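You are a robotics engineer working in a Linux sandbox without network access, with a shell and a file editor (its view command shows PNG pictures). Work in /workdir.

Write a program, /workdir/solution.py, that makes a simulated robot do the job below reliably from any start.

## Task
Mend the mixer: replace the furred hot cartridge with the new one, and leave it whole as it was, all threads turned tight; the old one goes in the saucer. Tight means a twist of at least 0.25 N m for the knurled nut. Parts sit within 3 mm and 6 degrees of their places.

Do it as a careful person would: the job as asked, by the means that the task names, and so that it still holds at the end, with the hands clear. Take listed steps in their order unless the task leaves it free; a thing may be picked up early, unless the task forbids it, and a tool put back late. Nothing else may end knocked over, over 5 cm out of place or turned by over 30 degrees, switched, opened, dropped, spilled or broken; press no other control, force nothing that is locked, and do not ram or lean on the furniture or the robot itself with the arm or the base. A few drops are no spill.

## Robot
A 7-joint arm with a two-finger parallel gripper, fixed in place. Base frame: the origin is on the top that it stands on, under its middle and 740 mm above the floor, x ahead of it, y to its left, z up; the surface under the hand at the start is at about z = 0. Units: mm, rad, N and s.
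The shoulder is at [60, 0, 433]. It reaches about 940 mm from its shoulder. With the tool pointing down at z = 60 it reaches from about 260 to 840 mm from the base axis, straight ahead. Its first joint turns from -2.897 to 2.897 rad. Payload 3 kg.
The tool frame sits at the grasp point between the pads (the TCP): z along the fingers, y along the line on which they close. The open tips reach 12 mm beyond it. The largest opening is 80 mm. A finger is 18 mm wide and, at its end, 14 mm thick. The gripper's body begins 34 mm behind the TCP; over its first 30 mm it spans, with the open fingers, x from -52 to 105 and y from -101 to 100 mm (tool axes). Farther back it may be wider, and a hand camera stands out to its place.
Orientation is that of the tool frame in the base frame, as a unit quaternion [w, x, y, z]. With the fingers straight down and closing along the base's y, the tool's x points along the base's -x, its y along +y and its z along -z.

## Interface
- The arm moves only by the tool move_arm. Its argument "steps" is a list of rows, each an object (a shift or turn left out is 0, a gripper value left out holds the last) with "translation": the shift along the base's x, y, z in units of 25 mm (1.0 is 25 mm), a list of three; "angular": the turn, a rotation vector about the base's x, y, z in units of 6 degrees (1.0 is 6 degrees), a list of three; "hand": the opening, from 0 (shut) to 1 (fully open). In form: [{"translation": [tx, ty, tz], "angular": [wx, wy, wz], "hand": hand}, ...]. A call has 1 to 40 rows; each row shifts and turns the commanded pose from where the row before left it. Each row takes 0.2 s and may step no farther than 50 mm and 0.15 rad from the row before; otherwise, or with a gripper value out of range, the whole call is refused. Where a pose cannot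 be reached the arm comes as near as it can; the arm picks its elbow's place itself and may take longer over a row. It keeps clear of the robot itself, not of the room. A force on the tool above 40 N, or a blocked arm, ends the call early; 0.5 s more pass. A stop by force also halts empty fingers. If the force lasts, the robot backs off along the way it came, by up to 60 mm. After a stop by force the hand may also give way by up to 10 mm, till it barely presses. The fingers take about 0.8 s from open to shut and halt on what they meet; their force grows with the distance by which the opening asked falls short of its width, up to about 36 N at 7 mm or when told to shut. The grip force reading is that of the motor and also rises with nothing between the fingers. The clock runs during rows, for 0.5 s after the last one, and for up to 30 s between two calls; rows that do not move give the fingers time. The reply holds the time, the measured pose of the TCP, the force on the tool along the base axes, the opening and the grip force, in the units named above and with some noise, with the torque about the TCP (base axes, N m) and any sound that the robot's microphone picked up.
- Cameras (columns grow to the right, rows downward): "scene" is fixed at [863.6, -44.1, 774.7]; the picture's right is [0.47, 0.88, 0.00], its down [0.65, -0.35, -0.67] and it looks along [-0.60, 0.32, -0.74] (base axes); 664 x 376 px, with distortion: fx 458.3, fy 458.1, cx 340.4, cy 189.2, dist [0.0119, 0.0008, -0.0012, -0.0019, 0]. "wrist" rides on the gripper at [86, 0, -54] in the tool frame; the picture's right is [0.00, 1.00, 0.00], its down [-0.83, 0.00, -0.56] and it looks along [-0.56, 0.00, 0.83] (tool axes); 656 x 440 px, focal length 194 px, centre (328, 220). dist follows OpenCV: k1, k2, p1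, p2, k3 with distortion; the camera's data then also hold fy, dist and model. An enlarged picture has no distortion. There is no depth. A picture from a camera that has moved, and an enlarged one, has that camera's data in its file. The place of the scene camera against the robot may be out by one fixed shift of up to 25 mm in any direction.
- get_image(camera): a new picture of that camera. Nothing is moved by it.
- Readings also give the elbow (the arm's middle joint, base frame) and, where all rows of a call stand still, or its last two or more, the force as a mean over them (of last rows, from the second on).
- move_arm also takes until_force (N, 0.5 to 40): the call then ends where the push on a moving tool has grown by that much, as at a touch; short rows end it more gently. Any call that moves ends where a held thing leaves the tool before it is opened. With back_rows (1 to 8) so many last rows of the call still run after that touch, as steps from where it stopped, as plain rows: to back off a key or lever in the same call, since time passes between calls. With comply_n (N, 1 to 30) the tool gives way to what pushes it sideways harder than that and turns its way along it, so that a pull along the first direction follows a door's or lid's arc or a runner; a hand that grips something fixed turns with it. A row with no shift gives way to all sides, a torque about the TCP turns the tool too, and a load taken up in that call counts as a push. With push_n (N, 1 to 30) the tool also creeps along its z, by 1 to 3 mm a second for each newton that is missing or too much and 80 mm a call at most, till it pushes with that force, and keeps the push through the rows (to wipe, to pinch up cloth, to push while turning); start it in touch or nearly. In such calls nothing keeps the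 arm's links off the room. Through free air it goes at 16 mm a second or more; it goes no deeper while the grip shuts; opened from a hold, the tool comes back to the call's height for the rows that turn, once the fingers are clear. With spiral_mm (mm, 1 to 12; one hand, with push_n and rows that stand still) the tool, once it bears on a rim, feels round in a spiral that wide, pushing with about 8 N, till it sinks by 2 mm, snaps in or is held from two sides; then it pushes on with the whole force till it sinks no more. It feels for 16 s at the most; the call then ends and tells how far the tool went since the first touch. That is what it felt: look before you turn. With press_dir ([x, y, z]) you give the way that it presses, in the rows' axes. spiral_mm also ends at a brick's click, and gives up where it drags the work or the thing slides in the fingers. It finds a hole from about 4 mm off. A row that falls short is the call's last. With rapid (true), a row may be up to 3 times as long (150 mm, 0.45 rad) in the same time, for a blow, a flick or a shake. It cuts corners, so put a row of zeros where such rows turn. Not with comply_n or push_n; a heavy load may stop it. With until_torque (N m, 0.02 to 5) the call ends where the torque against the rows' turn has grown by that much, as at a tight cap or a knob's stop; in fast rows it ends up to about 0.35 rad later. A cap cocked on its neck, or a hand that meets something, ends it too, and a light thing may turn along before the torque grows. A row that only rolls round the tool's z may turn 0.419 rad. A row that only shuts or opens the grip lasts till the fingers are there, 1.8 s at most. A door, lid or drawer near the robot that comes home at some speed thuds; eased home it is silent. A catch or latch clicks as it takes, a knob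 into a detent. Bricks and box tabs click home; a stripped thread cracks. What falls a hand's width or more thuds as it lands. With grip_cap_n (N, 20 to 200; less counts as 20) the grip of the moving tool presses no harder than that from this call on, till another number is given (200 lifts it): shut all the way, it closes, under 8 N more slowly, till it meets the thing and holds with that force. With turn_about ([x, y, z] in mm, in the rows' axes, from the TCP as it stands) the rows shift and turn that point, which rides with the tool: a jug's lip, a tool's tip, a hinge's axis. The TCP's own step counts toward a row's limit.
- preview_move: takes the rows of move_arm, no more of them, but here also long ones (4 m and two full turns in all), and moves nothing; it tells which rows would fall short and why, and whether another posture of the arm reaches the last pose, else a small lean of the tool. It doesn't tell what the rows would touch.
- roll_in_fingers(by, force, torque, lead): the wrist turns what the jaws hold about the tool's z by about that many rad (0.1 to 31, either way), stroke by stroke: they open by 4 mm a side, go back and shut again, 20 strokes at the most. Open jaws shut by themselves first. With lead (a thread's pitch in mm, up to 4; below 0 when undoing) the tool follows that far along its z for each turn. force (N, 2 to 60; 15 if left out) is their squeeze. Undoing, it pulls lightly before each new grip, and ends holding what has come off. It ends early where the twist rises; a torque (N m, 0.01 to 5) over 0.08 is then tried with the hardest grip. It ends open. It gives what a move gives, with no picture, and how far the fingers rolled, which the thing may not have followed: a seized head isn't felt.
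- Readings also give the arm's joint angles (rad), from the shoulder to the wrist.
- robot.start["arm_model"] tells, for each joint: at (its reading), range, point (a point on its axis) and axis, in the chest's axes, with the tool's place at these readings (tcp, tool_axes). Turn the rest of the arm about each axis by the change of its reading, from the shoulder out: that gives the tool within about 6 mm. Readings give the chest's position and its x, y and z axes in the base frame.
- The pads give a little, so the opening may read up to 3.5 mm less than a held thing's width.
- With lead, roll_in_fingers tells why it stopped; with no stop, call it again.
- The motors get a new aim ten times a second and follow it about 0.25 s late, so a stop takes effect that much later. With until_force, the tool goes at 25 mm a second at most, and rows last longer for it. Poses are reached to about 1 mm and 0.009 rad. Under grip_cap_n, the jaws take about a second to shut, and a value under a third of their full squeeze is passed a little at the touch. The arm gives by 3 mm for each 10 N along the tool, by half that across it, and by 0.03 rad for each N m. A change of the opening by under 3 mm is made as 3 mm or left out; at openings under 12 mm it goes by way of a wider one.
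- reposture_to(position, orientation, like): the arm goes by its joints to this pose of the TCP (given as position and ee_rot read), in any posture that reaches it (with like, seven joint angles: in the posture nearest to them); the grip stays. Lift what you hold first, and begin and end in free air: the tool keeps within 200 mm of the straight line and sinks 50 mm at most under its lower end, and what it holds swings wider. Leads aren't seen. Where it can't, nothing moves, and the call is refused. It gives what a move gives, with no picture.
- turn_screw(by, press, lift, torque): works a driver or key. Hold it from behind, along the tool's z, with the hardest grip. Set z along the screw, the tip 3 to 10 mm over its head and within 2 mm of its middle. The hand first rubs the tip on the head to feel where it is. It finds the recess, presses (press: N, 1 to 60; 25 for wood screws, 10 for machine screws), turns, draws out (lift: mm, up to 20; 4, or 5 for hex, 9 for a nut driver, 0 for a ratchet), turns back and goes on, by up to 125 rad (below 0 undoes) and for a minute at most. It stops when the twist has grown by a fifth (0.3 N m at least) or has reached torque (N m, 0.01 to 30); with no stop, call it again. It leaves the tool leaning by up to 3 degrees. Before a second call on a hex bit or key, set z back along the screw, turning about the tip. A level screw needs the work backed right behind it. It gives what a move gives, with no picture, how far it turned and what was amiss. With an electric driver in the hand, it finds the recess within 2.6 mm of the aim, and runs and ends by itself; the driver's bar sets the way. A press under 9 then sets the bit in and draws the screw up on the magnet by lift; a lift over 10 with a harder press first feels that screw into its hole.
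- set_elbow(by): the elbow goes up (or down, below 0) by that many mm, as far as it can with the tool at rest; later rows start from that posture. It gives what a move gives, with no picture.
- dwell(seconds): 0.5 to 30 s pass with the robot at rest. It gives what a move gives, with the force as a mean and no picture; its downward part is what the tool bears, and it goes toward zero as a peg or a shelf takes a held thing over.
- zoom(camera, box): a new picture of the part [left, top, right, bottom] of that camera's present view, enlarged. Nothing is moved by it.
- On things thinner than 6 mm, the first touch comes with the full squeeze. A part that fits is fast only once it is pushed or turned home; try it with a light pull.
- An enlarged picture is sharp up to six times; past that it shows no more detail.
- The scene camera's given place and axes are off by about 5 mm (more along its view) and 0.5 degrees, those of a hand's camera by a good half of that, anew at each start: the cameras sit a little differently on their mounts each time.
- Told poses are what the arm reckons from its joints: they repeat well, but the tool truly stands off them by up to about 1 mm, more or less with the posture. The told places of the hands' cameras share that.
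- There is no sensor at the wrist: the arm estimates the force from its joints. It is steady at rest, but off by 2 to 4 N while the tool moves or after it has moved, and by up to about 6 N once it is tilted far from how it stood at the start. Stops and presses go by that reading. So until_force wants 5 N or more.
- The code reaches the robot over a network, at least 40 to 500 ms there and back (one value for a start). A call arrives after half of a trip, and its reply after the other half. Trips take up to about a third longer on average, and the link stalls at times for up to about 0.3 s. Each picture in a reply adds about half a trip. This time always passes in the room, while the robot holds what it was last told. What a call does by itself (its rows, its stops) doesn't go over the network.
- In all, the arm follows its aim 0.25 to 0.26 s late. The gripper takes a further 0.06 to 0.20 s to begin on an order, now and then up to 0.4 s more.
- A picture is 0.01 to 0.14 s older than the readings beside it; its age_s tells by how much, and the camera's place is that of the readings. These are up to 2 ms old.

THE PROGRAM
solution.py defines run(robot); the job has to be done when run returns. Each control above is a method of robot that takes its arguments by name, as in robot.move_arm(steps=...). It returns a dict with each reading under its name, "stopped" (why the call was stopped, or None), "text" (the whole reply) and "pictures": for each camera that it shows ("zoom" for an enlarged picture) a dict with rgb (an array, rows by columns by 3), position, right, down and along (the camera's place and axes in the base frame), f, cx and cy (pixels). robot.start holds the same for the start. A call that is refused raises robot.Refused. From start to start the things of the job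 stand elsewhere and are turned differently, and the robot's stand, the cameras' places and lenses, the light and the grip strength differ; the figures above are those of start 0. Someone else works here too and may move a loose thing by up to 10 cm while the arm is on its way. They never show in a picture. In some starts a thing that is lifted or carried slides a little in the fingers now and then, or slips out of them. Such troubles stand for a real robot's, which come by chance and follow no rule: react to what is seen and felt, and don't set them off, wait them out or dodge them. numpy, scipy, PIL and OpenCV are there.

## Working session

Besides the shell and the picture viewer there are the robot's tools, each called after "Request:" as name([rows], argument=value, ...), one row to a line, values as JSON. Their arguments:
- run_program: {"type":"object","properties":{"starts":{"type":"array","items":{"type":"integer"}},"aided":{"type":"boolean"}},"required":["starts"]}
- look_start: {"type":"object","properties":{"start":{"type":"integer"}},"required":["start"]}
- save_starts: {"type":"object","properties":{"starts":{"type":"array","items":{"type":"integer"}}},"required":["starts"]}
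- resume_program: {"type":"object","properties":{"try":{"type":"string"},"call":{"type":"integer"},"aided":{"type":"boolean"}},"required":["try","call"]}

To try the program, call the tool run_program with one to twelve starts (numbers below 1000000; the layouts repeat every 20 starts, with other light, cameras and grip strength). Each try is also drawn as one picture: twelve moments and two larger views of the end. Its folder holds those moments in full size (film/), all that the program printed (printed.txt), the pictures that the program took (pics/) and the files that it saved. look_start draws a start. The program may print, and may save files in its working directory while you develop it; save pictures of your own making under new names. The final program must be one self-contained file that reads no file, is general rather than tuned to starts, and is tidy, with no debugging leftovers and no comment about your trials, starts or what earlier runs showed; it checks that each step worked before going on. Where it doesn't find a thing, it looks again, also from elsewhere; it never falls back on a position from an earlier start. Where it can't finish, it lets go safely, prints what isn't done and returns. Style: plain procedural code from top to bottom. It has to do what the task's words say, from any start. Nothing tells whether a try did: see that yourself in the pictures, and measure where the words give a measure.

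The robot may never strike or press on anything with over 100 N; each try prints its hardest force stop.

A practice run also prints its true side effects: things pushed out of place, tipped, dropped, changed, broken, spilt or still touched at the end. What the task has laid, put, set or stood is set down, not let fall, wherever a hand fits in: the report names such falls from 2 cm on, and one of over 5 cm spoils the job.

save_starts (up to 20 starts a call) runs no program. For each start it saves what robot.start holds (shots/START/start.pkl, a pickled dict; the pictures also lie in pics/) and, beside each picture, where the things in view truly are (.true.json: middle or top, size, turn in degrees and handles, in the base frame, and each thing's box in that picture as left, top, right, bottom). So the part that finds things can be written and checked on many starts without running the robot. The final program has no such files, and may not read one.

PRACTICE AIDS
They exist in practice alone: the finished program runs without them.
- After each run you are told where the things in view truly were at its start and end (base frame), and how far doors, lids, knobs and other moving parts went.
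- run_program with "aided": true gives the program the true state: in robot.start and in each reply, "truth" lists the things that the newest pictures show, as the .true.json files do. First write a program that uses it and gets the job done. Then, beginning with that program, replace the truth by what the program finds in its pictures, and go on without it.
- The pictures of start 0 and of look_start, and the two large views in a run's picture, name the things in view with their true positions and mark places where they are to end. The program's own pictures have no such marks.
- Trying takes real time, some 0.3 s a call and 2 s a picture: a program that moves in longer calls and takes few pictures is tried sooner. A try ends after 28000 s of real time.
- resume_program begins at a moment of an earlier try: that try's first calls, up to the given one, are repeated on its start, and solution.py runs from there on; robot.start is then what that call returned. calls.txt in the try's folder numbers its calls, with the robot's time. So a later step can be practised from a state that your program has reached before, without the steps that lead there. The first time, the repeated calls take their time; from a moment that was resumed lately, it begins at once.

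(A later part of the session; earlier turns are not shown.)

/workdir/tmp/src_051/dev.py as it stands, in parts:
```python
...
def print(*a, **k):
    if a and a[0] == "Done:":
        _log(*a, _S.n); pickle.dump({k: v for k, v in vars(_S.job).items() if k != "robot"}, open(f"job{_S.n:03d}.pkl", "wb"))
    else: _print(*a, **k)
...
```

```bash
cd /workdir; cat src/e_steps.py
```

```text
# ---------------------------------------------------------------- handling the parts

def go_over_valve(job, height, opening=None, part=None, roll=0):
    """Bring the tool over the hot valve as it stands now; False if the part left the fingers on the way."""
    for _ in range(4):
        stopped = travel(job, [*job.hot, height], job.mixer_yaw + roll, opening, part)
        if part and not holds(job, part):
            return False
        if not track_mixer(job):
            find_mixer(job, azimuth(job.hot), part)
        elif not stopped and np.linalg.norm(job.hot - job.aim[:2]) < 5:
            move(job, [*job.hot, height], job.mixer_yaw + roll)
            trim_aim(job)
            return not part or holds(job, part)
    raise Trouble("the way to the hot valve is blocked")


def held_depth(job, part):
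    """How far the held part's foot is below the TCP: it may have slid in the fingers."""
    axes = job.axes @ np.diag([-1.0, 1.0, -1.0])
    view = look_at(job, job.tcp - (part.grip - part.height / 2) * axes[:, 2], 45)
    depths = part.grip + np.arange(-4, 16, 0.25)
    edges = outline(part, axes, unit(view.eye - job.tcp + (part.grip - part.height / 2) * axes[:, 2]))
    scores = np.max([edge_scores(view, edges, job.tcp - np.outer(depths, axes[:, 2]) + shift @ axes.T, 0.4)
                     for shift in square(0.8, 0.4)], axis=0)
    return max(depths[np.argmax(scores)], part.grip - 1) if scores.max() > 0.25 else part.grip


def is_on_valve(job, part):
    """Whether the part is on the hot valve, seen from above it with the fingers open."""
    go_over_valve(job, 170, 80)
    view = look_at(job, np.array([*job.hot, part.seat + part.height / 2]), 45)
    feet = [np.array([*job.hot, part.seat + rise]) for rise in (0, 2.5, 5)]
    return best_match(view, part, feet, [spin(job.mixer_yaw)] * 3, 2) is not None


def unscrew(job):
    """Turn the gripped nut stroke by stroke till a light pull lifts it."""
    low, high = roll_range(job)
    height, turned = job.aim[2], 0
    while turned < 1900:
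        stroke = job.mixer_yaw + high - job.yaw
        height, turned = height + NUT_PITCH * stroke / 360, turned + stroke
        move(job, [*job.hot, height], job.mixer_yaw + high, rest=2)
        if job.undone + turned > 900:
            force, before = job.reply["wrist_force"][2], job.tcp[2]
            move(job, [*job.hot, height + 3.5], rest=3)
            if job.tcp[2] - before > 2 and job.reply["wrist_force"][2] - force > -5:
                job.undone += turned
                return
            move(job, [*job.hot, height])
        regrip_nut(job, height, low)
    raise Trouble("the knurled nut does not come free")


def regrip_nut(job, height, roll):
    """Take the nut anew at this turn of the hand; by way of a look from above if it is missed or the elbow is askew."""
    for attempt in range(3):
        set_opening(job, NUT.width + 11)
        if attempt or elbow_askew(job):
            move(job, [*job.aim[:2], 170], max(job.yaw, job.mixer_yaw), step=10)
            go_over_valve(job, 170)
            if move(job, [*job.hot, height], step=10, until_force=10):
                continue
        move(job, [*job.hot, height], job.mixer_yaw + roll)
        trim_aim(job)
        set_opening(job, 0)
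        if holds(job, NUT):
            return
    raise Trouble("the knurled nut is not between the fingers")


def tighten(job):
    """Run the nut down its thread and twist it tight."""
    low, high = roll_range(job)
    height, turned = NUT.seat + NUT.grip + 4, 0
    regrip_nut(job, height, high)
    while turned < 2200:
        height = max(height - NUT_PITCH * (high - low) / 360, NUT.seat + NUT.grip - 0.5)
        stopped = move(job, [*job.hot, height], job.mixer_yaw + low, until_torque=0.35, rest=2)
        turned += job.mixer_yaw + high - job.yaw
        regrip_nut(job, height, high)
        if (stopped and turned > job.undone - 250) or turned > job.undone + 150:
            twist = 0.5 if turned < job.undone + 400 else 0.38
            reply = note_reply(job, job.robot.roll_in_fingers(by=0.9, force=40, torque=twist, lead=NUT_PITCH))
            aim_here(job)
            if "torque asked" in reply["text"]:
                return
            regrip_nut(job, height, high)
    raise Trouble("the knurled nut does not get tight")


def take_off(job, part, top):
    """Lift a part off the hot valve, whose top is then at the given height; False if it slips out."""
    for _ in range(3):
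        go_over_valve(job, job.stack_top + 30, part.width + 20)
        stopped = move(job, [*job.hot, part.seat + part.grip], step=10, until_force=10)
        set_opening(job, 0)
        if not stopped and holds(job, part):
            break
        set_opening(job, part.width + 20)
    else:
        raise Trouble(f"the {part.name} cannot be gripped")
    job.held = part
    if part is NUT:
        unscrew(job)
    stopped = move(job, [*job.hot, job.aim[2] + 6], step=2) or move(job, [*job.hot, top + 16 + part.grip], step=12)
    if stopped and holds(job, part):
        raise Trouble(f"the {part.name} is stuck")
    job.stack_top = top
    return holds(job, part)


def free_spot(job, part, refused, pitch=0):
    """A bare place near the mixer with room for the hand, and a yaw at which the wrist bends freely to this pitch there."""
    spots = np.array([*job.hot, 0.0]) + square(450, 15)
    reaches = np.linalg.norm(spots[:, :2] - SHOULDER, axis=1)
    bare = np.maximum(map_value(job.bench, spots[:, :2]), map_value(job.tray, spots[:, :2]) * (abs(pitch) > 26))
    space = np.min([beside for beside, _ in solids(job, spots, part)], axis=0)
    usable = (reaches > 350 - abs(pitch)) & (reaches < 680) & (bare > 45) & (space > 60)
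    for other in refused:
        usable &= np.linalg.norm(spots[:, :2] - other[:2], axis=1) > 70
    best = (-np.inf, None, None)
    for spot, edge, room in zip(spots[usable], bare[usable], space[usable]):
        for turn in (0, -30, -60, 30, 60) if pitch else (0,):
            yaw, grip = azimuth(spot) + turn + 180 * (pitch < -14), spot + 15 * UP
            if abs(azimuth(spot)) > 100 or yaw > azimuth(spot) + 188 or reach(spot[:2] - 2.6 * pitched(yaw, pitch)) > 680:
                continue
            bodies = [arm_points(grip + 10 * UP, yaw, pitched(yaw, share * pitch), 80) for share in (0, 0.5, 1) if pitch]
            gap = clearance(job, np.vstack([*bodies, wrist_points(grip, sway=WRIST_SWAY)]), part).min()
            way = np.linalg.norm(spot[:2] - job.aim[:2]) + np.linalg.norm(spot[:2] - job.hot)
            score = min(edge, 100) + min(room, 90) + 1.5 * min(gap, 70) - 0.125 * way - 0.5 * abs(turn)
            score += (0.3 + 0.01 * abs(pitch)) * min(reach(spot), 420)
            if gap > 15 and score > best[0]:
                best = (score, spot + floor_at(job, spot) * UP, yaw)
    if best[1] is None:
        raise Trouble(f"there is no room for the {part.name}")
    return best[1:]


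def lower_onto(job, part, end, lean=(0.0, 0.0)):
    """Lower the held part till it rests with the TCP at about this end, and let go; False if it does not."""
    for _ in range(2):
        move(job, end - 6 * UP, lean=lean, step=3, until_force=6)
        if not holds(job, part):
            return False
        if job.tcp[2] < end[2] + 5:
            set_opening(job, part.width + 18)
            job.held = None
            return True
    move(job, job.aim + 20 * UP, lean=lean)
    return False


def park(job, part):
    """Stand the held part on the bench; False if it slips out."""
    refused = []
    while len(refused) < 4:
        spot, yaw = free_spot(job, part, refused)
        yaw, _ = best_yaw(job, spot + part.grip * UP, part.width + 22, yaw)
        stopped = travel(job, spot + (part.grip + 25) * UP, yaw, part=part)
        if holds(job, part) and not stopped and lower_onto(job, part, spot + held_depth(job, part) * UP):
            job.places[part.name] = placed(part, [*job.tcp[:2], 0], spin(yaw))
            move(job, spot + (part.grip + 40) * UP)
            return True
        if not holds(job, part):
            return False
        refused.append(spot)
    raise Trouble(f"the {part.name} cannot be set down")


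def best_release(part, foot, axes):
    """For a part that lies so in the tool's frame: the cost, the pitch and the TCP's height of the best way to let it go.

    It is stood up if it can be, else laid on its side, from where the next grip can stand it up.
    """
    options = []
    for pitch in range(-44, 71, 2):
        tool = tool_axes(0, pitched(0, pitch))
        touch = overhang(part, tool @ axes) - tool[2] @ foot
        fall = max(3 - hand_points(np.zeros(3), tool, 0)[:, 2].min() - touch, 0)
        tilt = np.degrees(np.arccos(np.clip(tool[2] @ axes[:, 2], -1, 1)))
        if fall < 12:
            options.append(((tilt if tilt < 42 else 100 + 1.5 * abs(tilt - 90)) + 2.5 * fall + 0.3 * abs(pitch), pitch, touch + fall))
    return min(options)


def pinches(place):
    """How the fingers may close on a part: the line, the middle, the opening, and whether the part keeps its attitude."""
    part, axis = place.part, place.axes[:, 2]
    if part is HEAD:
        closings = [place.axes @ spin(turn)[:, 1] for turn in range(0, 360, 45 if 0.3 < abs(axis[2]) < 0.8 else 90)]
    else:
        closings = [unit(np.cross(axis, np.cross(way, axis))) for way in ring(1, 0, 24) if abs(way @ axis) < 0.6]
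    found = [(closing, place.foot + part.waist * axis, min(2 * part.radius + 22, 80), True) for closing in closings]
    body = (np.vstack(part.pieces) - part.height / 2 * UP) @ place.axes.T
    for closing in ring(1, 0, 24):
        low, high = (body @ closing).min(), (body @ closing).max()
        found.append((closing, middle_of(place) + (low + high) / 2 * closing, min(high - low + 12, 80), False))
    return found


def askew_grips(job, place):
    """Ways to take a part with a pitched hand: first those that leave it most nearly upright, last those that only get it free."""
    part = place.part
    floor = place.foot[2] - overhang(part, place.axes)
    beneath = SimpleNamespace(**vars(job))
    if np.linalg.norm(place.foot[:2] - job.hot) < 25:
        beneath.stack_top = floor
    options = []
    for closing, waist, opening, firm in pinches(place):
        for pitch in (0, -14, 14, -28, 28):
            lean = lean_of(Rotation.from_rotvec(pitch * closing, degrees=True).apply(unit(closing * closing[2] - UP)))
            level = tilted(lean).T @ closing
            yaw = azimuth(waist) + 40 + wrap(np.degrees(np.arctan2(-level[0], level[1])) - azimuth(waist) - 40)
            outward = max(lean @ unit(waist[:2] - SHOULDER), 0) * (reach(waist) < 730)
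            tool = tool_axes(yaw, lean)
            grip = waist - max(2, (waist[2] - floor - 17.5) / tool[2, 2]) * tool[:, 2]
            if abs(yaw - azimuth(waist) - 40) > 148 or np.linalg.norm(lean) > 40 or outward > 16 or not within_arm(grip, tool[:, 2]):
                continue
            way = np.array([grip - back * tool[:, 2] for back in range(0, 330, 15)])
            gaps = clearance(beneath, np.array([arm_points(position, yaw, lean, opening) for position in way]), part).min(axis=1)
            free = lift_needed(job, np.array([arm_points(position, yaw, (0, 0), opening, part) for position in way]), part) == 0
            free &= (way[:, 2] > floor + part.height + 45) & (gaps > 20) & within_arm(way, -UP)
            gap = gaps[:np.argmax(free) + 1].min()
            if free.any() and gap > 3 and hand_points(grip, tool, opening)[:, 2].min() > floor_at(job, waist) + 1:
                cost, *release = best_release(part, tool.T @ (place.foot - grip), tool.T @ place.axes) if firm else (300, 0, max(grip[2] - floor, 15))
                cost += 0.15 * np.linalg.norm(lean) + 1.5 * outward + 0.02 * abs(yaw - azimuth(grip)) - 0.6 * min(gap, 20)
                cost -= 0.5 * min(clearance(job, wrist_points(grip, lean, WRIST_SWAY), part).min(), 20)
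                options.append((cost, SimpleNamespace(yaw=yaw, lean=lean, opening=opening, grip=grip, entry=way[np.argmax(free)], release=release)))
    return [way for _, way in sorted(options, key=lambda option: option[0])]


def take_askew(job, place):
    """Lift a part with a pitched hand; returns the way it is held, or None if it is not in the fingers."""
    ways = askew_grips(job, place)
    if winding(job) > 0.7:
        unwind(job)
    while ways:
        way = ways[0]
        ways = [other for other in ways if abs(other.yaw - way.yaw) > 25 or np.linalg.norm(other.lean - way.lean) > 10]
        tool = tool_axes(way.yaw, way.lean)
        if travel(job, way.entry, way.yaw, way.opening) or not in_reach(job, between((way.entry, tool), (way.grip, tool), 30)):
            continue
        stopped = move(job, way.entry, lean=way.lean, until_force=15) or move(job, way.grip, lean=way.lean, step=10, until_force=10)
        touched = np.linalg.norm(job.tcp - way.grip) < 25
        if not stopped:
            set_opening(job, 0)
        move(job, way.entry, lean=way.lean, step=10, until_force=20)
        move(job, way.entry, until_force=20)
        raise_elbow(job)
        if touched:
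            return None if stopped or job.reply["opening"] < 4 else way
    raise Trouble(f"the {place.part.name} is out of the hand's reach")


def set_right(job, place):
    """Take a part that lies askew or out of plain reach to a free spot, as nearly upright as can be; returns where it may be now."""
    part, way = place.part, take_askew(job, place)
    if not way:
        return middle_of(place)
    job.held = part
    del job.places[part.name]
    pitch, height = way.release
    refused = []
    while len(refused) < 4:
        spot, yaw = free_spot(job, part, refused, pitch)
        lean, above = pitched(yaw, pitch), spot + max(height + 40, np.interp(reach(spot), (300, 450), (200, 50))) * UP
        stopped = (travel(job, above, yaw, part=part, step=14) or move(job, above, lean=lean, until_force=15)
                   or move(job, spot + (height + 25) * UP, lean=lean, until_force=15))
        if not stopped and job.reply["opening"] > 4:
            move(job, spot + (height - 2) * UP, lean=lean, step=3, until_force=6)
        end = job.tcp
        if job.reply["opening"] < 4 or end[2] < spot[2] + height + 10:
            job.held, lean = None, lean_of(job.axes[:, 2])
            set_opening(job, 2 * part.radius + 18)
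            note_reply(job, job.robot.dwell(seconds=1))
            move(job, job.aim - 45 * job.axes[:, 2], lean=lean, step=10, until_force=15)
            move(job, job.aim + 70 * UP, lean=lean)
            move(job, job.aim)
            return end
        move(job, above, lean=lean)
        move(job, above)
        raise_elbow(job)
        refused.append(spot)
    raise Trouble(f"the {part.name} cannot be set down")


def pick(job, part):
    """Grip a loose part from above, wherever and however it lies now."""
    opening, hindered = min(part.width + 22, 80), 0
    for attempt in range(12):
        place = job.places[part.name]
        grip = place.foot + part.grip * UP
        yaw, gap = best_yaw(job, grip, opening, yaw_of(place.axes), 90 if part is HEAD else 5, skip=part)
        if not stands(job, place) or min(gap, clearance(job, wrist_points(grip), part).min() - 8) < 2 or hindered > 1:
            search(job, part, set_right(job, place) if attempt else middle_of(place))
            hindered = 0
            continue
        stopped = travel(job, grip + HOVER * UP, yaw, opening)
        seen = turned_match(look_at(job, middle_of(place), 50), part, place.foot, 14)
        if not seen:
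            search(job, part, place.foot)
            seen = job.places[part.name]
        if not stands(job, seen):
            continue
        if part is HEAD:
            yaw += wrap(yaw_of(seen.axes) - yaw, 90)
        job.places[part.name] = placed(part, seen.foot, spin(yaw))
        if np.linalg.norm(seen.foot - place.foot) > 6:
            continue
        hindered += 1
        grip = seen.foot + part.grip * UP
        if stopped or travel(job, grip + HOVER * UP, yaw, opening):
            continue
        if not move(job, grip, step=10, until_force=10):
            set_opening(job, 0)
            if holds(job, part):
                del job.places[part.name]
                job.held = part
                return
            set_opening(job, opening)
        move(job, grip + HOVER * UP)
        search(job, part, seen.foot)
    raise Trouble(f"the {part.name} cannot be picked up")


def find_fallen(job, part):
    """After a slip: True if the part is on its seat on the hot valve, else find where it lies."""
    job.held, fell, top = None, job.tcp, job.stack_top
    job.stack_top = max(top, part.seat + part.height)
    note_reply(job, job.robot.dwell(seconds=2))
    if np.linalg.norm(fell[:2] - job.hot) < 30 and is_on_valve(job, part):
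        return True
    job.stack_top = top
    search(job, part, fell)
    return False


def lay_in_saucer(job):
    """Stand the held old cartridge in the saucer, leaning the hand where that is far; False if it does not end there."""
    for _ in range(5):
        saucer = job.places[SAUCER.name].foot
        outward = np.array([*unit(saucer[:2] - SHOULDER), 0.0])
        spot = saucer - outward * np.clip(reach(saucer) - 750, 0, 24)
        angle = np.clip((reach(spot) - 760) / 4.4, 0, 25)
        lean = outward[:2] * angle
        rest = spot + (SAUCER_FLOOR + OLD.radius * np.sin(np.radians(angle))) * UP
        down = tool_axes(0, lean)[:, 2]
        yaw, _ = best_yaw(job, rest - OLD.grip * down, 27, azimuth(spot), lean=lean, skip=SAUCER)
        above = np.array([*polar(min(reach(spot), 740), azimuth(spot)), 105])
        stopped = travel(job, above, yaw, part=OLD) or move(job, rest - OLD.grip * down + 40 * UP, lean=lean, until_force=10)
        if not holds(job, OLD):
            return False
        depth = held_depth(job, OLD)
        seen = best_match(look(job), SAUCER, [saucer], [np.eye(3)], 24)
        if not seen:
            move(job, above)
            seen = find_saucer(job, saucer)
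        job.places[SAUCER.name] = seen
        if not stopped and np.linalg.norm(seen.foot - saucer) < 8 and lower_onto(job, OLD, rest - depth * down, lean):
            move(job, job.aim - 40 * down, lean=lean)
            move(job, above)
            job.places[OLD.name] = placed(OLD, spot + SAUCER_FLOOR * UP, np.eye(3))
            return is_in_saucer(job)
        if not holds(job, OLD):
            return False
        move(job, above)
    raise Trouble("the old cartridge cannot be put in the saucer")


def is_in_saucer(job):
    saucer = job.places[SAUCER.name].foot
    return any(area > 60 and np.linalg.norm((place - saucer)[:2]) < 55 for place, area in blobs(look_at(job, saucer + 20 * UP, 75), OLD.colour, 20))


def put_on(job, part, entry):
    """Lower the held part onto the hot valve, whose top is at entry, till it is home; False if it slips out."""
    home = part.seat + (5 if part is NUT else 0)
    roll = roll_range(job)[1] if part is NUT else 0
    for _ in range(3):
        if not go_over_valve(job, entry + 16 + part.grip, part=part, roll=roll):
            return False
        depth = held_depth(job, part)
        move(job, [*job.hot, entry + 4 + depth])
        if not move(job, [*job.hot, home + depth + 3], step=2.5, until_force=12):
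            move(job, [*job.hot, home + depth - 7], step=1.5, until_force=22 if part is BUTTON else 12)
        if holds(job, part) and job.tcp[2] - depth > home + 3:
            follow(job, [], rest=10, push_n=8, spiral_mm=3)
            move(job, [*job.aim[:2], home + depth - 7], step=2, until_force=14)
        if not holds(job, part):
            return False
        if job.tcp[2] - depth < home + 3:
            return True
        move(job, [*job.aim[:2], entry + 16 + depth], step=8)
    raise Trouble(f"the {part.name} does not go home")


def button_caught(job):
    """The button's catch snaps as it takes and pops as it lets go."""
    heard = " ".join(job.sounds)
    return heard.rfind("snap") > heard.rfind("pop")


def press_button_home(job):
    for force in (18, 26):
        if not button_caught(job):
            go_over_valve(job, 165, 0)
            set_opening(job, 0)
            move(job, [*job.hot, 138], step=3, until_force=force)
            move(job, [*job.hot, 165])
    if not button_caught(job):
        raise Trouble("the index button was not heard to snap in")


def lies_well(job, place, dropped):
    """Whether a part can stay where it is; the old cartridge is to be set down in the saucer, not dropped into it."""
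    if place.part is OLD:
        return floor_at(job, middle_of(place)) == SAUCER_FLOOR and not (dropped and askew_grips(job, place))
    return stands(job, place) and box_distance(from_mixer(job, place.foot), *BOARD) > 40


def remove(job, part, top):
    """Take a part off the hot valve: the old cartridge goes in the saucer, any other on the bench."""
    put_away = lay_in_saucer if part is OLD else lambda job: park(job, part)
    on_valve = True
    for _ in range(8):
        if not on_valve:
            pick(job, part)
        if (not on_valve or take_off(job, part, top)) and put_away(job):
            return
        dropped = job.held is part
        on_valve = find_fallen(job, part)
        if not on_valve and lies_well(job, job.places[part.name], dropped):
            return
    raise Trouble(f"the {part.name} keeps slipping out")


def refit(job, part):
    """Fetch a part and fit it on the hot valve."""
    entry = job.stack_top
    for _ in range(8):
        pick(job, part)
        if put_on(job, part, entry):
            if part is NUT:
                tighten(job)
            set_opening(job, part.width + 18)
            job.held, job.stack_top = None, max(STEM_TOP, part.seat + part.height)
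            move(job, [*job.hot, 170])
            if is_on_valve(job, part):
                return
            search(job, part, job.tcp)
        elif find_fallen(job, part):
            remove(job, part, entry)
        job.stack_top = entry
    raise Trouble(f"the {part.name} cannot be fitted")


def leave(job):
    """Set down whatever is still held and take the hand away."""
    over_valve = job.hot is not None and np.linalg.norm(job.tcp[:2] - job.hot) < 10
    if job.held and job.reply["opening"] > 4:
        if not over_valve or job.tcp[2] - job.held.grip > STEM_TOP:
            move(job, [*job.aim[:2], 10], step=5, until_force=6)
        set_opening(job, job.reply["opening"] + 18)
    if over_valve:
        move(job, job.aim, max(job.yaw, job.mixer_yaw))
    move(job, [*job.aim[:2], max(job.aim[2], 300)], until_force=15)


def run(robot):
    job = SimpleNamespace(robot=robot, sounds=[], mount=np.zeros(6), hot=None, label=np.array(MARKS[0][1], float),
                          room=None, places={}, held=None, stack_top=136, undone=0)
    note_reply(job, robot.start)
    aim_here(job)
    job.cast = colour_cast(robot.start["pictures"]["wrist"])
    job.lens = prepared(job, robot.start["pictures"]["wrist"])
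    job.lens.eye, job.lens.axes = job.axes.T @ (job.lens.eye - job.tcp), job.axes.T @ job.lens.axes
    steps = [("find the mixer", survey, ()),
             ("locate the hot valve", calibrate, ()),
             ("find the saucer and the new cartridge", find_missing, ()),
             ("take off the index button", remove, (BUTTON, 124)),
             ("take off the cross head", remove, (HEAD, STEM_TOP)),
             ("take off the shroud", remove, (SHROUD, STEM_TOP)),
             ("unscrew the knurled nut", remove, (NUT, STEM_TOP)),
             ("put the old cartridge in the saucer", remove, (OLD, SOCKET_TOP)),
             ("fit the new cartridge", refit, (NEW,)),
             ("screw the knurled nut tight", refit, (NUT,)),
             ("fit the shroud", refit, (SHROUD,)),
             ("fit the cross head", refit, (HEAD,)),
             ("fit the index button", refit, (BUTTON,)),
             ("press the index button home", press_button_home, ())]
    try:
        while steps:
            _, action, arguments = steps[0]
            action(job, *arguments)
            print("Done:", steps.pop(0)[0])
    except (Trouble, robot.Refused) as trouble:
        print(f"Stopped: {trouble}. Not done: {'; '.join(step[0] for step in steps)}.")
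    leave(job)
```

```bash
cd /workdir; ls -d runs/03[5-9]* runs/04[0-1]* ; for d in runs/037* runs/038* runs/039* runs/040*; do echo "== $d"; ls $d | tr '\n' ' '; echo; cut -c1-700 $d/printed.txt | tail -30; done
```

```text
runs/035_start200
runs/035_start201
runs/035_start202
runs/035_start203
runs/035_start204
runs/035_start205
runs/035_start206
runs/035_start207
runs/035_start208
runs/035_start209
runs/035_start210
runs/035_start211
runs/036_start205
runs/036_start212
runs/036_start213
runs/036_start214
runs/036_start215
runs/036_start216
runs/036_start217
runs/036_start218
runs/036_start219
runs/036_start223
runs/036_start228
runs/036_start233
runs/037_start218
runs/038_start228
runs/039_start228
runs/040_start228
runs/041_start240
runs/041_start241
runs/041_start242
runs/041_start243
runs/041_start244
runs/041_start245
runs/041_start246
runs/041_start247
runs/041_start248
runs/041_start249
runs/041_start250
runs/041_start251
== runs/037_start218
calls.txt d009_nut.pkl d037_nut.pkl film film.png log.txt pics printed.txt solution.py 
free -18.8:-0.19 -17.4:-0.05 -15.9:0.04 -14.5:0.02 -13.0:-0.09 -11.3:-0.06
nut {'name': 'knurled nut', 'centre': [291.0, 258.0, 81.0], 'size': [41.0, 41.0, 24.0], 'yaw': -9.0, 'tilt': 0, 'foot_top_z': [69.0, 93.0]}
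shut 39.2 [0.22, -0.19, 0.14]
undo -10.2:-0.35 -8.8:-0.49 -7.2:-0.21 -5.7:0.08 -4.3:-0.02 -2.8:-0.15 -1.1:-0.17 0.4:-0.28 1.9:0.00 3.6:-0.05 5.1:0.05 6.9:-0.18 8.2:0.02 9.9:0.01 11.3:0.11 12.5:0.02 14.2:-0.02 15.7:-0.03 17.4:0.12 18.7:0.18 20.2:0.12 21.8:0.23 23.0:0.08 24.8:0.14 26.0:0.11 27.8:0.16
nut {'name': 'knurled nut', 'centre': [290.0, 258.0, 81.0], 'size': [41.0, 41.0, 24.0], 'yaw': 29.0, 'tilt': 0, 'foot_top_z': [69.0, 93.0]}
free 29.2:-0.01 30.6:-0.05 32.1:-0.01 33.6:0.05
== runs/038_start228
calls.txt d011_nut.pkl d014_ramp.pkl d016_ramp.pkl d018_ramp.pkl d020_ramp.pkl d022_ramp.pkl d024_ramp.pkl d026_ramp.pkl d028_ramp.pkl d030_ramp.pkl d032_ramp.pkl d034_ramp.pkl d036_ramp.pkl d038_ramp.pkl d040_ramp.pkl d041_nut.pkl d053_ramp.pkl d055_ramp.pkl d057_ramp.pkl d059_ramp.pkl d061_ramp.pkl d063_ramp.pkl d065_ramp.pkl d067_ramp.pkl d069_ramp.pkl d071_ramp.pkl d073_ramp.pkl d075_ramp.pkl d077_ramp.pkl d079_ramp.pkl d081_ramp.pkl d083_ramp.pkl d085_ramp.pkl d087_ramp.pkl d089_ramp.pkl d091_ramp.pkl d093_ramp.pkl d095_ramp.pkl d097_ramp.pkl d099_ramp.pkl d101_ramp.pkl d103_ramp.pkl d105_ramp.pkl d107_ramp.pkl d109_ramp.pkl d111_ramp.pkl d113_ramp.pkl d115_ramp.pkl d117_ramp.pkl d119_ramp.pkl d121_ramp.pkl d123_ramp.pkl d125_ramp.pkl d127_ramp.pkl d129_ramp.pkl d131_ramp.pkl film film.png log.txt pics printed.txt solution.py 
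free 38.8:0.17 37.3:0.18 35.8:0.20 34.3:0.19 33.0:0.13 31.2:0.10 29.7:0.11 28.3:0.12
nut -32.0
shut 40.2 [0.06, 0.09, 0.25] 36.2
tighten 27.4:0.43(-32) 25.6:0.39(-33) 24.2:0.32(-33) 22.6:0.22(-33) 21.0:0.20(-33) 19.4:0.06(-33) 17.8:0.10(-33) 16.2:0.04(-33) 14.9:-0.15(-33) 13.3:-0.09(-33) 11.4:-0.10(-33) 10.3:-0.05(-33) 9.1:0.23(-33) 8.1:0.49(-33)
nut -33.0
free 8.7:0.17 10.2:0.02 11.7:0.12 13.2:0.08 14.7:0.10 16.2:0.14 17.7:0.18 19.0:0.25
undo 19.5:0.08(-33) 20.3:0.12(-32) 20.8:0.14(-32) 21.6:0.08(-32) 22.4:0.10(-32) 22.9:0.16(-31) 23.9:0.20(-31) 24.3:0.18(-31) 25.3:0.02(-31) 25.8:0.07(-31) 26.7:-0.07(-31) 27.2:0.25(-30) 28.2:0.26(-30) 29.0:0.11(-30) 29.5:0.39(-30) 30.3:0.12(-30)
tighten 30.3:0.38(-30) 29.6:0.62(-30) 28.8:0.35(-31) 28.0:0.50(-31) 27.2:0.49(-31) 26.7:0.52(-31) 25.9:0.56(-31) 25.0:0.26(-31) 24.4:0.35(-31) 23.5:0.43(-31) 23.1:0.33(-31) 22.0:0.26(-31) 21.5:0.22(-31) 20.9:0.18(-31) 20.1:0.21(-31) 19.4:0.01(-31) 18.6:0.05(-31) 17.9:0.25(-31) 17.2:-0.02(-31) 16.4:-0.04(-31) 15.6:0.06(-31) 15.0:-0.20(-31) 14.1:-0.19(-30) 13.4:0.02(-30)
== runs/039_start228
calls.txt d001_nut.pkl film film.png log.txt pics printed.txt solution.py 
start nut -32.0 mixer -26.0 [586.0, 195.0, 124.0] ['heard: pop']
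Traceback (most recent call last):
  File "solution.py", line 1447, in run
    r = note_reply(job, job.robot.roll_in_fingers(by=0.9, force=40, torque=tq, lead=NUT_PITCH)); aim_here(job)
                        ~~~~~~~~~~~~~~~~~~~~~~~~~^^^^^^^^^^^^^^^^^^^^^^^^^^^^^^^^^^^^^^^^^^^^^
  File "solution.py", line 1361, in call
    who = [f.f_code.co_name for f in (sys._getframe(i) for i in range(1, 7)) ]
                                     ^^^^^^^^^^^^^^^^^^^^^^^^^^^^^^^^^^^^^^^
  File "solution.py", line 1361, in <genexpr>
    who = [f.f_code.co_name for f in (sys._getframe(i) for i in range(1, 7)) ]
                                      ~~~~~~~~~~~~~^^^
ValueError: call stack is not deep enough
== runs/040_start228
calls.txt d001_nut.pkl d006_nut.pkl d011_nut.pkl d016_nut.pkl d021_nut.pkl d026_nut.pkl d031_nut.pkl d036_nut.pkl d038_nut.pkl d040_nut.pkl d042_nut.pkl film film.png log.txt pics printed.txt solution.py 
start nut -32.0 mixer -26.0 [586.0, 195.0, 124.0] ['heard: pop']
0.38 o39.4 fingers rolled: 0.017 stopped: the twist at the wrist rose to the torque asked for nut -33.0 mixer -26.0 [586.0, 195.0, 124.0] ['heard: pop']
0.45 o39.4 fingers rolled: 0.017 stopped: the twist at the wrist rose to the torque asked for nut -34.0 mixer -26.0 [586.0, 195.0, 124.0] ['heard: pop']
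0.52 o39.7 fingers rolled: 0.017 stopped: the twist at the wrist rose to the torque asked for nut -34.0 mixer -26.0 [586.0, 195.0, 124.0] ['heard: pop']
0.6 o39.7 fingers rolled: 0.017 stopped: the twist at the wrist rose to the torque asked for nut -34.0 mixer -26.0 [586.0, 195.0, 124.0] ['heard: pop']
0.7 o39.7 fingers rolled: 0.017 stopped: the twist at the wrist rose to the torque asked for nut -34.0 mixer -26.0 [586.0, 195.0, 124.0] ['heard: pop']
0.85 o39.7 fingers rolled: 0.908 nut -34.0 mixer -26.0 [586.0, 195.0, 124.0] ['heard: pop']
undo -0.31 nut -34.0 mixer -26.0 [586.0, 195.0, 124.0] ['heard: pop']
undo 0.23 nut -34.0 mixer -26.0 [586.0, 195.0, 124.0] ['heard: pop']
undo -0.22 nut -28.0 mixer -26.0 [586.0, 195.0, 124.0] ['heard: pop']
undo 0.06 nut -12.0 mixer -26.0 [586.0, 195.0, 124.0] ['heard: pop']
```

```bash
cd /workdir; cat src/a_head.py src/b_motion.py
```

```text
"""Replace the hot cartridge of the mixer tap. Units: mm, degrees, N.

The wrist camera finds the mixer, the saucer, the new cartridge and free places on the bench. Button, cross head,
shroud and nut come off in turn and are stood aside, the cartridges are swapped, and all goes back in reverse order.
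A part that is moved or slips out is looked for, stood upright if need be, and taken again.
"""
from types import SimpleNamespace

import cv2
import numpy as np
from scipy.optimize import least_squares
from scipy.spatial.transform import Rotation

UP = np.array([0.0, 0.0, 1.0])
SHOULDER = np.array([60.0, 0.0])
SHOULDER_HEIGHT = 433
STAND = (np.array([-195, -140]), np.array([153, 207]))
STAND_TOP = 100
POLE = np.array([-165.0, 160.0])
SILL = 30
FOREARM_LEANS = ((600, 820), (30, 60))
WRIST_SWAY = 35
HOVER = 38
MAP_CELL = 5
MAP_HALF = 1000

# The mixer, measured from the foot of its hot valve: x toward the cold valve, y along the spout.
BOARD = (np.array([-45, -55]), np.array([195, 55]))
BOARD_TOP = 35
DECK = (np.array([-20, -20]), np.array([170, 20]))
LABEL_SIZE = (49.45, 18.05)
MARKS = (("red", (0, -41, 35)), ("red", (0, 0, 134)), ("blue", (150, -41, 35)), ("blue", (150, 0, 134)))
DETOURS = (((-5, -135), (150, -135)), ((-20, -85), (150, -85)), ((-20, 235), (150, 235)), ((-20, 185), (150, 185)))
SOCKET_TOP = 80
STEM_TOP = 122
NUT_PITCH = 1.45

WOOD_HUES = (0.164, 0.27)
TRAY_FLOOR = 4
SAUCER_FLOOR = 5
SAUCER_BOWL = ((46, 68), (3, 24))


def ring(radius, height, count=24):
    angles = np.linspace(0, 2 * np.pi, count, endpoint=False)
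    return np.c_[radius * np.cos(angles), radius * np.sin(angles), np.full(count, height)]


def lathe(*profile):
    """Points on a convex body, from the radii and heights of its profile."""
    return np.vstack([ring(radius, height, 60) for radius, height in profile])


ARM = [lathe((3.4, 12), (3.6, 20)), lathe((3.6, 20), (5.4, 25), (5.4, 28.5))]
ARMS = [Rotation.from_euler("yz", (90, turn), degrees=True).apply(piece) + 14.8 * UP for piece in ARM for turn in (0, 90, 180, 270)]
ARM_BACKS = np.vstack([ring(distance, 18, 4) for distance in (17, 20, 23, 26)])
CARTRIDGE = dict(radius=12, height=60, seat=62, waist=46, width=9, face=ring(9, 27), rims=[(12, 27, 1), (3.7, 60, 1), (11, 0, -1)],
                 pieces=[lathe((11, 0), (12, 1.5), (12, 27)), lathe((4.4, 27), (4.4, 58.5), (3.7, 60))])

# seat: height of the foot when fitted; grip: TCP above the foot; waist: where it is taken when askew;
# width: between the pads; pieces: the bodies that give the outline; rims: radius, height and facing of
# the circles on its ends; face: points that have its colour when it is upright.
BUTTON = SimpleNamespace(name="index button", radius=9.5, height=13, seat=123, grip=14.8, waist=6, width=19, colour="red",
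                         pieces=[lathe((4.2, 0), (9.4, 1.2), (9.4, 10.7), (6.9, 13))], rims=[(6.9, 13, 1), (4.2, 1, -1)], face=ring(6, 13))
HEAD = SimpleNamespace(name="cross head", radius=29, height=24, seat=100, grip=13.5, waist=14.8, width=58, colour="pale",
                       pieces=[lathe((12.2, 0), (12.2, 24)), *ARMS], rims=[(6.2, 24, 1), (12.2, 24, 1), (6.7, 0, -1), (12.2, 0, -1)],
                       face=np.vstack([ring(9.5, 24, 12), ARM_BACKS]))
SHROUD = SimpleNamespace(name="shroud", radius=25, height=42, seat=58, grip=34, waist=21, width=50, colour="pale",
                         pieces=[lathe((25, 0), (25, 35), (22, 39.5), (10, 42))], rims=[(6, 42, 1), (21.7, 0, -1)], face=ring(13, 42))
NUT = SimpleNamespace(name="knurled nut", radius=20.5, height=24, seat=69, grip=21.5, waist=12, width=41, colour="brass",
                      pieces=[lathe((20.5, 0), (20.5, 21.5), (18.7, 24))], rims=[(6.9, 24, 1), (16.3, 0, -1)], face=ring(14, 24))
OLD = SimpleNamespace(name="old cartridge", grip=54, colour="green", **CARTRIDGE)
NEW = SimpleNamespace(name="new cartridge", grip=56, colour="brass", **CARTRIDGE)
SAUCER = SimpleNamespace(name="saucer", radius=70, height=24, colour="red", pieces=[], rims=[(70, 23, 1)], face=ring(55, 12))


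class Trouble(Exception):
    """A step that could not be done."""


# ---------------------------------------------------------------- geometry

def spin(yaw):
    return Rotation.from_euler("z", yaw, degrees=True).as_matrix()


def unit(vector):
    return vector / (np.linalg.norm(vector, axis=-1, keepdims=True) + 1e-9)


def azimuth(point):
    return np.degrees(np.arctan2(point[1] - SHOULDER[1], point[0] - SHOULDER[0]))


def reach(point):
    return np.linalg.norm(np.asarray(point)[:2] - SHOULDER)


def polar(distance, angle):
    return SHOULDER + distance * spin(angle)[:2, 0]


def wrap(angle, period=360.0):
    return (angle + period / 2) % period - period / 2


def square(half, step):
    """Level shifts that fill a square."""
    ticks = np.arange(-half, half + step / 2, step)
    return np.array([(x, y, 0.0) for y in ticks for x in ticks])


def box_distance(points, low, high):
    outside = np.maximum(low - points, points - high)
    return np.linalg.norm(np.maximum(outside, 0), axis=-1) + np.minimum(outside.max(axis=-1), 0)


def tilted(lean):
    """The turn that makes the downward direction lean this horizontal way, in degrees."""
    return Rotation.from_rotvec([lean[1], -lean[0], 0.0], degrees=True).as_matrix()


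def lean_of(direction):
    """The lean that points the fingers in this direction."""
    return unit(direction[:2]) * np.degrees(np.arccos(np.clip(-direction[2], -1, 1)))


def tool_axes(yaw, lean=(0.0, 0.0)):
    """Fingers down, turned by yaw and leaning."""
    return tilted(lean) @ spin(yaw) @ np.diag([-1.0, 1.0, -1.0])


def pitched(yaw, pitch):
    """The lean that turns the hand about the line on which it closes; above 0 its camera goes up."""
    return -pitch * spin(yaw)[:2, 0]


def on_mixer(job, point):
    return np.array([*job.hot, 0.0]) + spin(job.mixer_yaw) @ point


def from_mixer(job, points):
    return (points[..., :2] - job.hot) @ spin(job.mixer_yaw)[:2, :2]


def placed(part, foot, axes):
    """Where a loose part is: the middle of its foot and its axes."""
    return SimpleNamespace(part=part, foot=np.asarray(foot, float), axes=axes)


def middle_of(place):
    return place.foot + place.axes[:, 2] * place.part.height / 2


def overhang(part, axes):
    """How far a part that is turned so reaches below the middle of its foot."""
    return -(np.vstack(part.pieces) @ axes[2]).min()


def resting(part, middle, axes, floor):
    """A part on a floor, with its middle over this place."""
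    return placed(part, [*(middle - axes[:, 2] * part.height / 2)[:2], floor + overhang(part, axes)], axes)


def yaw_of(axes):
    return np.degrees(np.arctan2(-axes[0, 1], axes[1, 1]))


# ---------------------------------------------------------------- moving

def note_reply(job, reply):
    job.reply = reply
    job.tcp = np.array(reply["position"], float)
    job.axes = Rotation.from_quat(np.roll(reply["ee_rot"], -1)).as_matrix()
    job.sounds += [line for line in reply["text"].splitlines() if line.startswith("heard")]
    return reply


def aim_here(job):
    """Take the measured pose as the commanded one, as the robot does after a stop."""
    job.aim, job.aim_axes = job.tcp, job.axes
    facing = azimuth(job.tcp) - np.degrees(job.reply["joint angles"][6])
    job.yaw = facing + wrap(yaw_of(job.axes) - facing)


def unfolded(position):
    """The nearest place outward to which the arm can fold with the fingers down."""
    least = 88 + np.sqrt(max(215 ** 2 - (position[2] - 226) ** 2, 0))
    return np.array([*polar(max(reach(position), least), azimuth(position)), position[2]])


def within_arm(positions, fingers):
    """Whether the arm is long enough for these positions of the TCP, with the fingers pointing so."""
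    flange = positions - 215 * fingers - [*SHOULDER, SHOULDER_HEIGHT]
    return np.hypot(flange @ fingers, np.linalg.norm(np.cross(flange, fingers), axis=-1) - 88) < 705


def rows_for(job, poses):
    rows = []
    for (before, before_axes), (position, axes) in zip([(job.aim, job.aim_axes), *poses], poses):
        turn = Rotation.from_matrix(axes @ before_axes.T).as_rotvec(degrees=True)
        rows.append({"translation": ((position - before) / 25).tolist(), "angular": (turn / 6).tolist()})
    return rows


def between(start, end, step):
    """Poses in a straight line from one (position, axes) to another."""
    shift, turn = end[0] - start[0], Rotation.from_matrix(end[1] @ start[1].T).as_rotvec()
    count = int(max(np.linalg.norm(shift) / step, np.linalg.norm(turn) / 0.14)) + 1
    return [(unfolded(start[0] + shift * share), Rotation.from_rotvec(turn * share).as_matrix() @ start[1])
            for share in np.arange(1, count + 1) / count]


def follow(job, poses, opening=None, rest=0, **limits):
    """Run the tool through (position, axes) poses; returns why it stopped early, or None."""
    rows = rows_for(job, poses) + [{} for _ in range(rest)]
    if poses:
        job.aim, job.aim_axes = poses[-1]
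    if opening is not None:
        rows[0]["hand"] = min(opening, 80) / 80
    for first in range(0, len(rows), 40):
        stopped = note_reply(job, job.robot.move_arm(steps=rows[first:first + 40], **limits))["stopped"]
        reached = poses[min(first + 39, len(poses) - 1)][0] if poses else job.tcp
        if not stopped and "out of reach" in job.reply["text"] and np.linalg.norm(job.tcp - reached) > 4:
            stopped = "out of reach"
        if stopped:
            break
    if stopped or "push_n" in limits:
        aim_here(job)
    return stopped


def trim_aim(job):
    """In free air: take in how far the tool stands off its aim, so that the next move makes up for it."""
    miss = job.tcp - job.aim
    job.aim = job.aim + miss * np.interp(np.linalg.norm(miss), (0.8, 2.5), (0.3, 0.8))


def move(job, position, yaw=None, lean=(0.0, 0.0), step=25.0, **options):
    """Straight move."""
    job.yaw = job.yaw if yaw is None else yaw
    end = (np.asarray(position, float), tool_axes(job.yaw, lean))
    return follow(job, between((job.aim, job.aim_axes), end, step), **options)


def set_opening(job, opening):
    note_reply(job, job.robot.move_arm(steps=[{"hand": min(opening, 80) / 80}]))


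def holds(job, part):
    return part.width - 3.5 < job.reply["opening"] < part.width + 1.5


# ---------------------------------------------------------------- keeping clear

def patch(xs, ys, z):
    return [(x, y, z) for x in xs for y in ys]


def hand_points(position, axes, opening, part=None):
    """Points on the underside of the hand and of what it holds."""
    sides = np.array([-1, 1])
    points = patch((-9, 9), np.outer(sides, opening / 2 + np.array([0, 14])).ravel(), 12)
    points += patch((-11, 11), sides * (opening / 2 + 27), -14)
    points += patch((-30, 0, 30), np.linspace(-101, 101, 11), -34)
    points += patch((50, 70, 88, 105), (-18, 0, 18), -44)
    points += patch((-52,), (-17, 0, 17), -46)
    points += [*ring(45, -103, 12), *ring(48, -160, 8), *ring(48, -220, 8), *ring(48, -300, 8)]
    if part:
        points += list(ring(part.radius, part.grip, 8))
    return position + np.array(points) @ axes.T


def wrist_points(position, lean=(0.0, 0.0), sway=0):
    """Points on the wrist: it lies toward the forearm, bulges out to its left and may sway to either side."""
    points = np.vstack([patch((-135, -105, -75, -45), range(-52, 129, 30), z) for z in ((157, 200, 245) if np.any(lean) else (157,))])
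    facing = azimuth(polar(np.interp(reach(position), *FOREARM_LEANS), azimuth(position)) - lean)
    return position + np.vstack([points @ spin(facing + turn).T for turn in {-sway, 0, sway}]) @ tilted(lean).T


def arm_points(position, yaw, lean, opening, part=None, sway=0):
    return np.vstack([hand_points(position, tool_axes(yaw, lean), opening, part), wrist_points(position, lean, sway)])


def map_value(grid, flat):
    cells = np.clip(np.rint((flat + MAP_HALF) / MAP_CELL).astype(int), 0, len(grid) - 1)
    return grid[cells[..., 1], cells[..., 0]]


def wall_distance(job, flat):
    outward, distance = job.wall
    return distance - SILL - flat @ outward


def solids(job, points, skip):
    """For the stand, the room, the mixer and each loose thing: how far the points are beside it, and its top."""
    flat = points[..., :2]
    found = [(box_distance(flat, *STAND), STAND_TOP), (np.linalg.norm(flat - POLE, axis=-1) - 25, 1000)]
    if job.room is not None:
        local = from_mixer(job, points)
        found += [(wall_distance(job, flat), 1000),
                  (map_value(job.room, flat), 270),
                  (box_distance(local, *BOARD), BOARD_TOP),
                  (box_distance(local, np.array([0, 0]), np.array([150, 0])) - 27, 60),
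                  (np.linalg.norm(local, axis=-1) - 29, job.stack_top),
                  (np.linalg.norm(local - [150, 0], axis=-1) - 29, 136),
                  (box_distance(local, np.array([75, 0]), np.array([75, 92])) - 11, 248)]
    for place in job.places.values():
        if place.part is not skip:
            part, middle = place.part, middle_of(place)
            distance = np.linalg.norm(flat - middle[:2], axis=-1)
            radius = part.radius if place.axes[2, 2] > 0.9 else np.hypot(part.radius, part.height / 2)
            top = np.interp(distance, *SAUCER_BOWL) if part is SAUCER else middle[2] + max(part.height / 2, min(radius, middle[2]))
            found.append((distance - radius, top))
    return found


def clearance(job, points, skip=None):
    return np.min([np.maximum(beside, points[..., 2] - top) for beside, top in solids(job, points, skip)], axis=0)


def lift_needed(job, bodies, skip):
    """How far each set of points must rise to pass over all that is in its way."""
    return np.max([np.where(beside < 10, top + 16 - bodies[..., 2], 0) for beside, top in solids(job, bodies, skip)], axis=(0, 2))


def yaws_at(position, wanted, step):
    """The yaws, in steps from the wanted one, that the last joint allows at this place."""
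    yaws = wanted + np.arange(-360, 360, step)
    return yaws[np.abs(yaws - azimuth(position) - 40) < 148]


def best_yaw(job, position, opening, wanted, step=5, lean=(0.0, 0.0), skip=None):
    """The yaw near the wanted one that keeps the hand clear at this place, and its clearance."""
    yaws = yaws_at(position, wanted, step)
    bodies = np.array([hand_points(position, tool_axes(yaw, lean), opening) for yaw in yaws])
    gaps = clearance(job, bodies, skip).min(axis=1)
    best = np.argmax(np.minimum(gaps, 15) - 0.03 * np.abs(yaws - wanted) - 0.08 * np.maximum(yaws - azimuth(position) - 108, 0))
    return yaws[best], gaps[best]


def routes(job, position, part):
    """Ways over the bench, as reaches and azimuths: round the shoulder, bulging in or out, and with a load also round the spout."""
    start = np.array([reach(job.aim), azimuth(job.aim)])
    end = np.array([reach(position), start[1] + wrap(azimuth(position) - start[1])])
    length = np.linalg.norm(position[:2] - job.aim[:2])
    shares = np.linspace(0, 1, 9)[:, None]
    found = [start + shares * (end - start) + np.sin(np.pi * shares) * [bulge * length, 0] for bulge in (0, -0.3, 0.3)]
    for detour in DETOURS if part and length > 150 else ():
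        turns = sorted((on_mixer(job, (*turn, 0)) for turn in detour), key=lambda turn: np.linalg.norm(turn[:2] - job.aim[:2]))
        found.append(np.array([start, *[(reach(turn), azimuth(turn)) for turn in turns], end]))
    for route in found:
        route[1:-1, 0] = np.clip(route[1:-1, 0], min(start[0], end[0], 330), 760)
    return found


def tracks(job, position, yaw, opening, part):
    """Ways to a pose, each as low as is clear; the handiest first."""
    options = []
    for route in routes(job, position, part):
        legs = np.diff(route, axis=0)
        lengths = np.r_[0, np.cumsum(np.hypot(legs[:, 0], np.radians(legs[:, 1]) * np.maximum(route[1:, 0], route[:-1, 0])))]
        for begin, end in ((0, 1), (0, 0.5), (0.5, 1)):
            shares = np.linspace(0, 1, int(max(lengths[-1] / 30, abs(yaw - job.yaw) / 7 / (end - begin))) + 2)
            places = [np.array([*polar(*(np.interp(share * lengths[-1], lengths, values) for values in route.T)), 0.0]) for share in shares]
            yaws = np.interp(shares, (begin, end), (job.yaw, yaw))
            turns = [tool_axes(turn) for turn in yaws]
            for sway in (WRIST_SWAY, 0):
                bodies = np.array([arm_points(place, turn, (0, 0), opening, part, sway) for place, turn in zip(places, yaws)])
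                needed = np.maximum(lift_needed(job, bodies, part), (35 + part.grip if part else 67) * (lengths[-1] > 30))
                needed = np.r_[job.aim[2], np.maximum(needed[:-1], needed[1:]), position[2]]
                heights = np.minimum(np.maximum.accumulate(needed), np.maximum.accumulate(needed[::-1])[::-1])
                corners = [(place + z * UP, axes) for place, axes, z in zip(places, turns, np.maximum(heights[:-1], heights[1:]))]
                options.append((heights.max() + 0.5 * heights.mean() + 3 * len(corners) - 6 * sway, [*corners, (position, turns[-1])]))
    return [corners for _, corners in sorted(options, key=lambda option: option[0])]


def in_reach(job, corners):
    corners = [(unfolded(position), axes) for position, axes in corners]
    if len(corners) > 40:
        corners = [corners[index] for index in np.linspace(0, len(corners) - 1, 40).astype(int)]
    return "would fall short" not in job.robot.preview_move(steps=rows_for(job, corners))


def take_track(job, position, yaw, opening, part, step):
    options = tracks(job, position, yaw, max(job.reply["opening"], opening or 0), part)
    corners = next((corners for corners in options if in_reach(job, corners)), None)
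    if corners is None:
        return "out of reach"
    poses = [pose for start, end in zip([(job.aim, job.aim_axes), *corners], corners) for pose in between(start, end, step)]
    job.yaw = yaw
    stopped = follow(job, poses, opening)
    trim_aim(job)
    return stopped


def travel(job, position, yaw, opening=None, part=None, step=33):
    """Go to a pose clear of all that is known, with the elbow up; returns why it stopped early, or None."""
    position = np.asarray(position, float)
    if part is None and winding(job) > 1.2 and np.linalg.norm(position[:2] - job.aim[:2]) > 120:
        unwind(job)
    stopped = take_track(job, position, yaw, opening, part, step)
    if (stopped == "out of reach" and winding(job) > 1.2) or (part is None and elbow_askew(job)):
        unwind(job)
        stopped = take_track(job, position, yaw, opening, part, step)
    return stopped


def winding(job):
    """How far the upper arm or the forearm is turned about itself beyond the usual, in rad."""
    return max(abs(job.reply["joint angles"][2]), abs(job.reply["joint angles"][4]) - 1)


def elbow_askew(job):
    return abs(job.reply["joint angles"][2]) > 1.3


def raise_elbow(job):
    if winding(job) > 1.5:
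        unwind(job)
    else:
        note_reply(job, job.robot.set_elbow(by=200))
        aim_here(job)


def reposture(job, facing, height):
    """Go by the joints to the arm's plain posture in this direction; False if it finds no way."""
    turn = np.roll(Rotation.from_matrix(tool_axes(facing)).as_quat(), 1)
    try:
        note_reply(job, job.robot.reposture_to(position=[*polar(470, facing).tolist(), height], orientation=turn.tolist(),
                                               like=[float(np.radians(min(facing, 160))), -0.2, 0.0, 2.3, 0.0, 1.0, 0.0]))
    except job.robot.Refused:
        return False
    aim_here(job)
    return True


def unwind(job):
    """High in free air, bring the elbow over the line from the shoulder to the hand."""
    move(job, [*job.aim[:2], max(job.aim[2], 400)])
    if reposture(job, np.clip(azimuth(job.aim), -80, 80), 450) or azimuth(job.aim) < 100:
        return
    # The arm lies behind the pole of its stand: draw it out backward, then fold it past the pole.
    for back in (175, 165, 185):
        if reposture(job, back, 450) and any(reposture(job, facing, height) for height in (450, 520, 600) for facing in range(80, -1, -10)):
            return
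```

```bash
cd /workdir; cat > solution.py <<'EOF'
import numpy as np
def nut(robot):
    t = robot.get_image(camera="wrist").get("truth", [])
    return [x["yaw"] for x in t if x["name"] == "knurled nut"], [x["yaw"] for x in t if x["name"] == "spare mixer tap"]
def run(robot):
    print("start", nut(robot))
    for by, tq in ((0.2, 0.25), (0.2, 0.3), (-0.2, 0.15), (-0.2, 0.2), (-0.2, 0.25), (-0.2, 0.3), (-0.2, 0.35), (-0.2, 0.45), (-0.2, 0.15), (-0.2, 0.15)):
        r = robot.roll_in_fingers(by=by, force=40, torque=tq, lead=1.45 * np.sign(by))
        print(by, tq, [l for l in r["text"].splitlines() if l.startswith(("fingers", "stopped", "heard"))], nut(robot))
EOF
grep -n roll_in runs/051_start307/calls.txt runs/051_start310/calls.txt
```

```text
runs/051_start307/calls.txt:338:338 634.8 s roll_in_fingers
runs/051_start310/calls.txt:283:283 529.7 s roll_in_fingers
```

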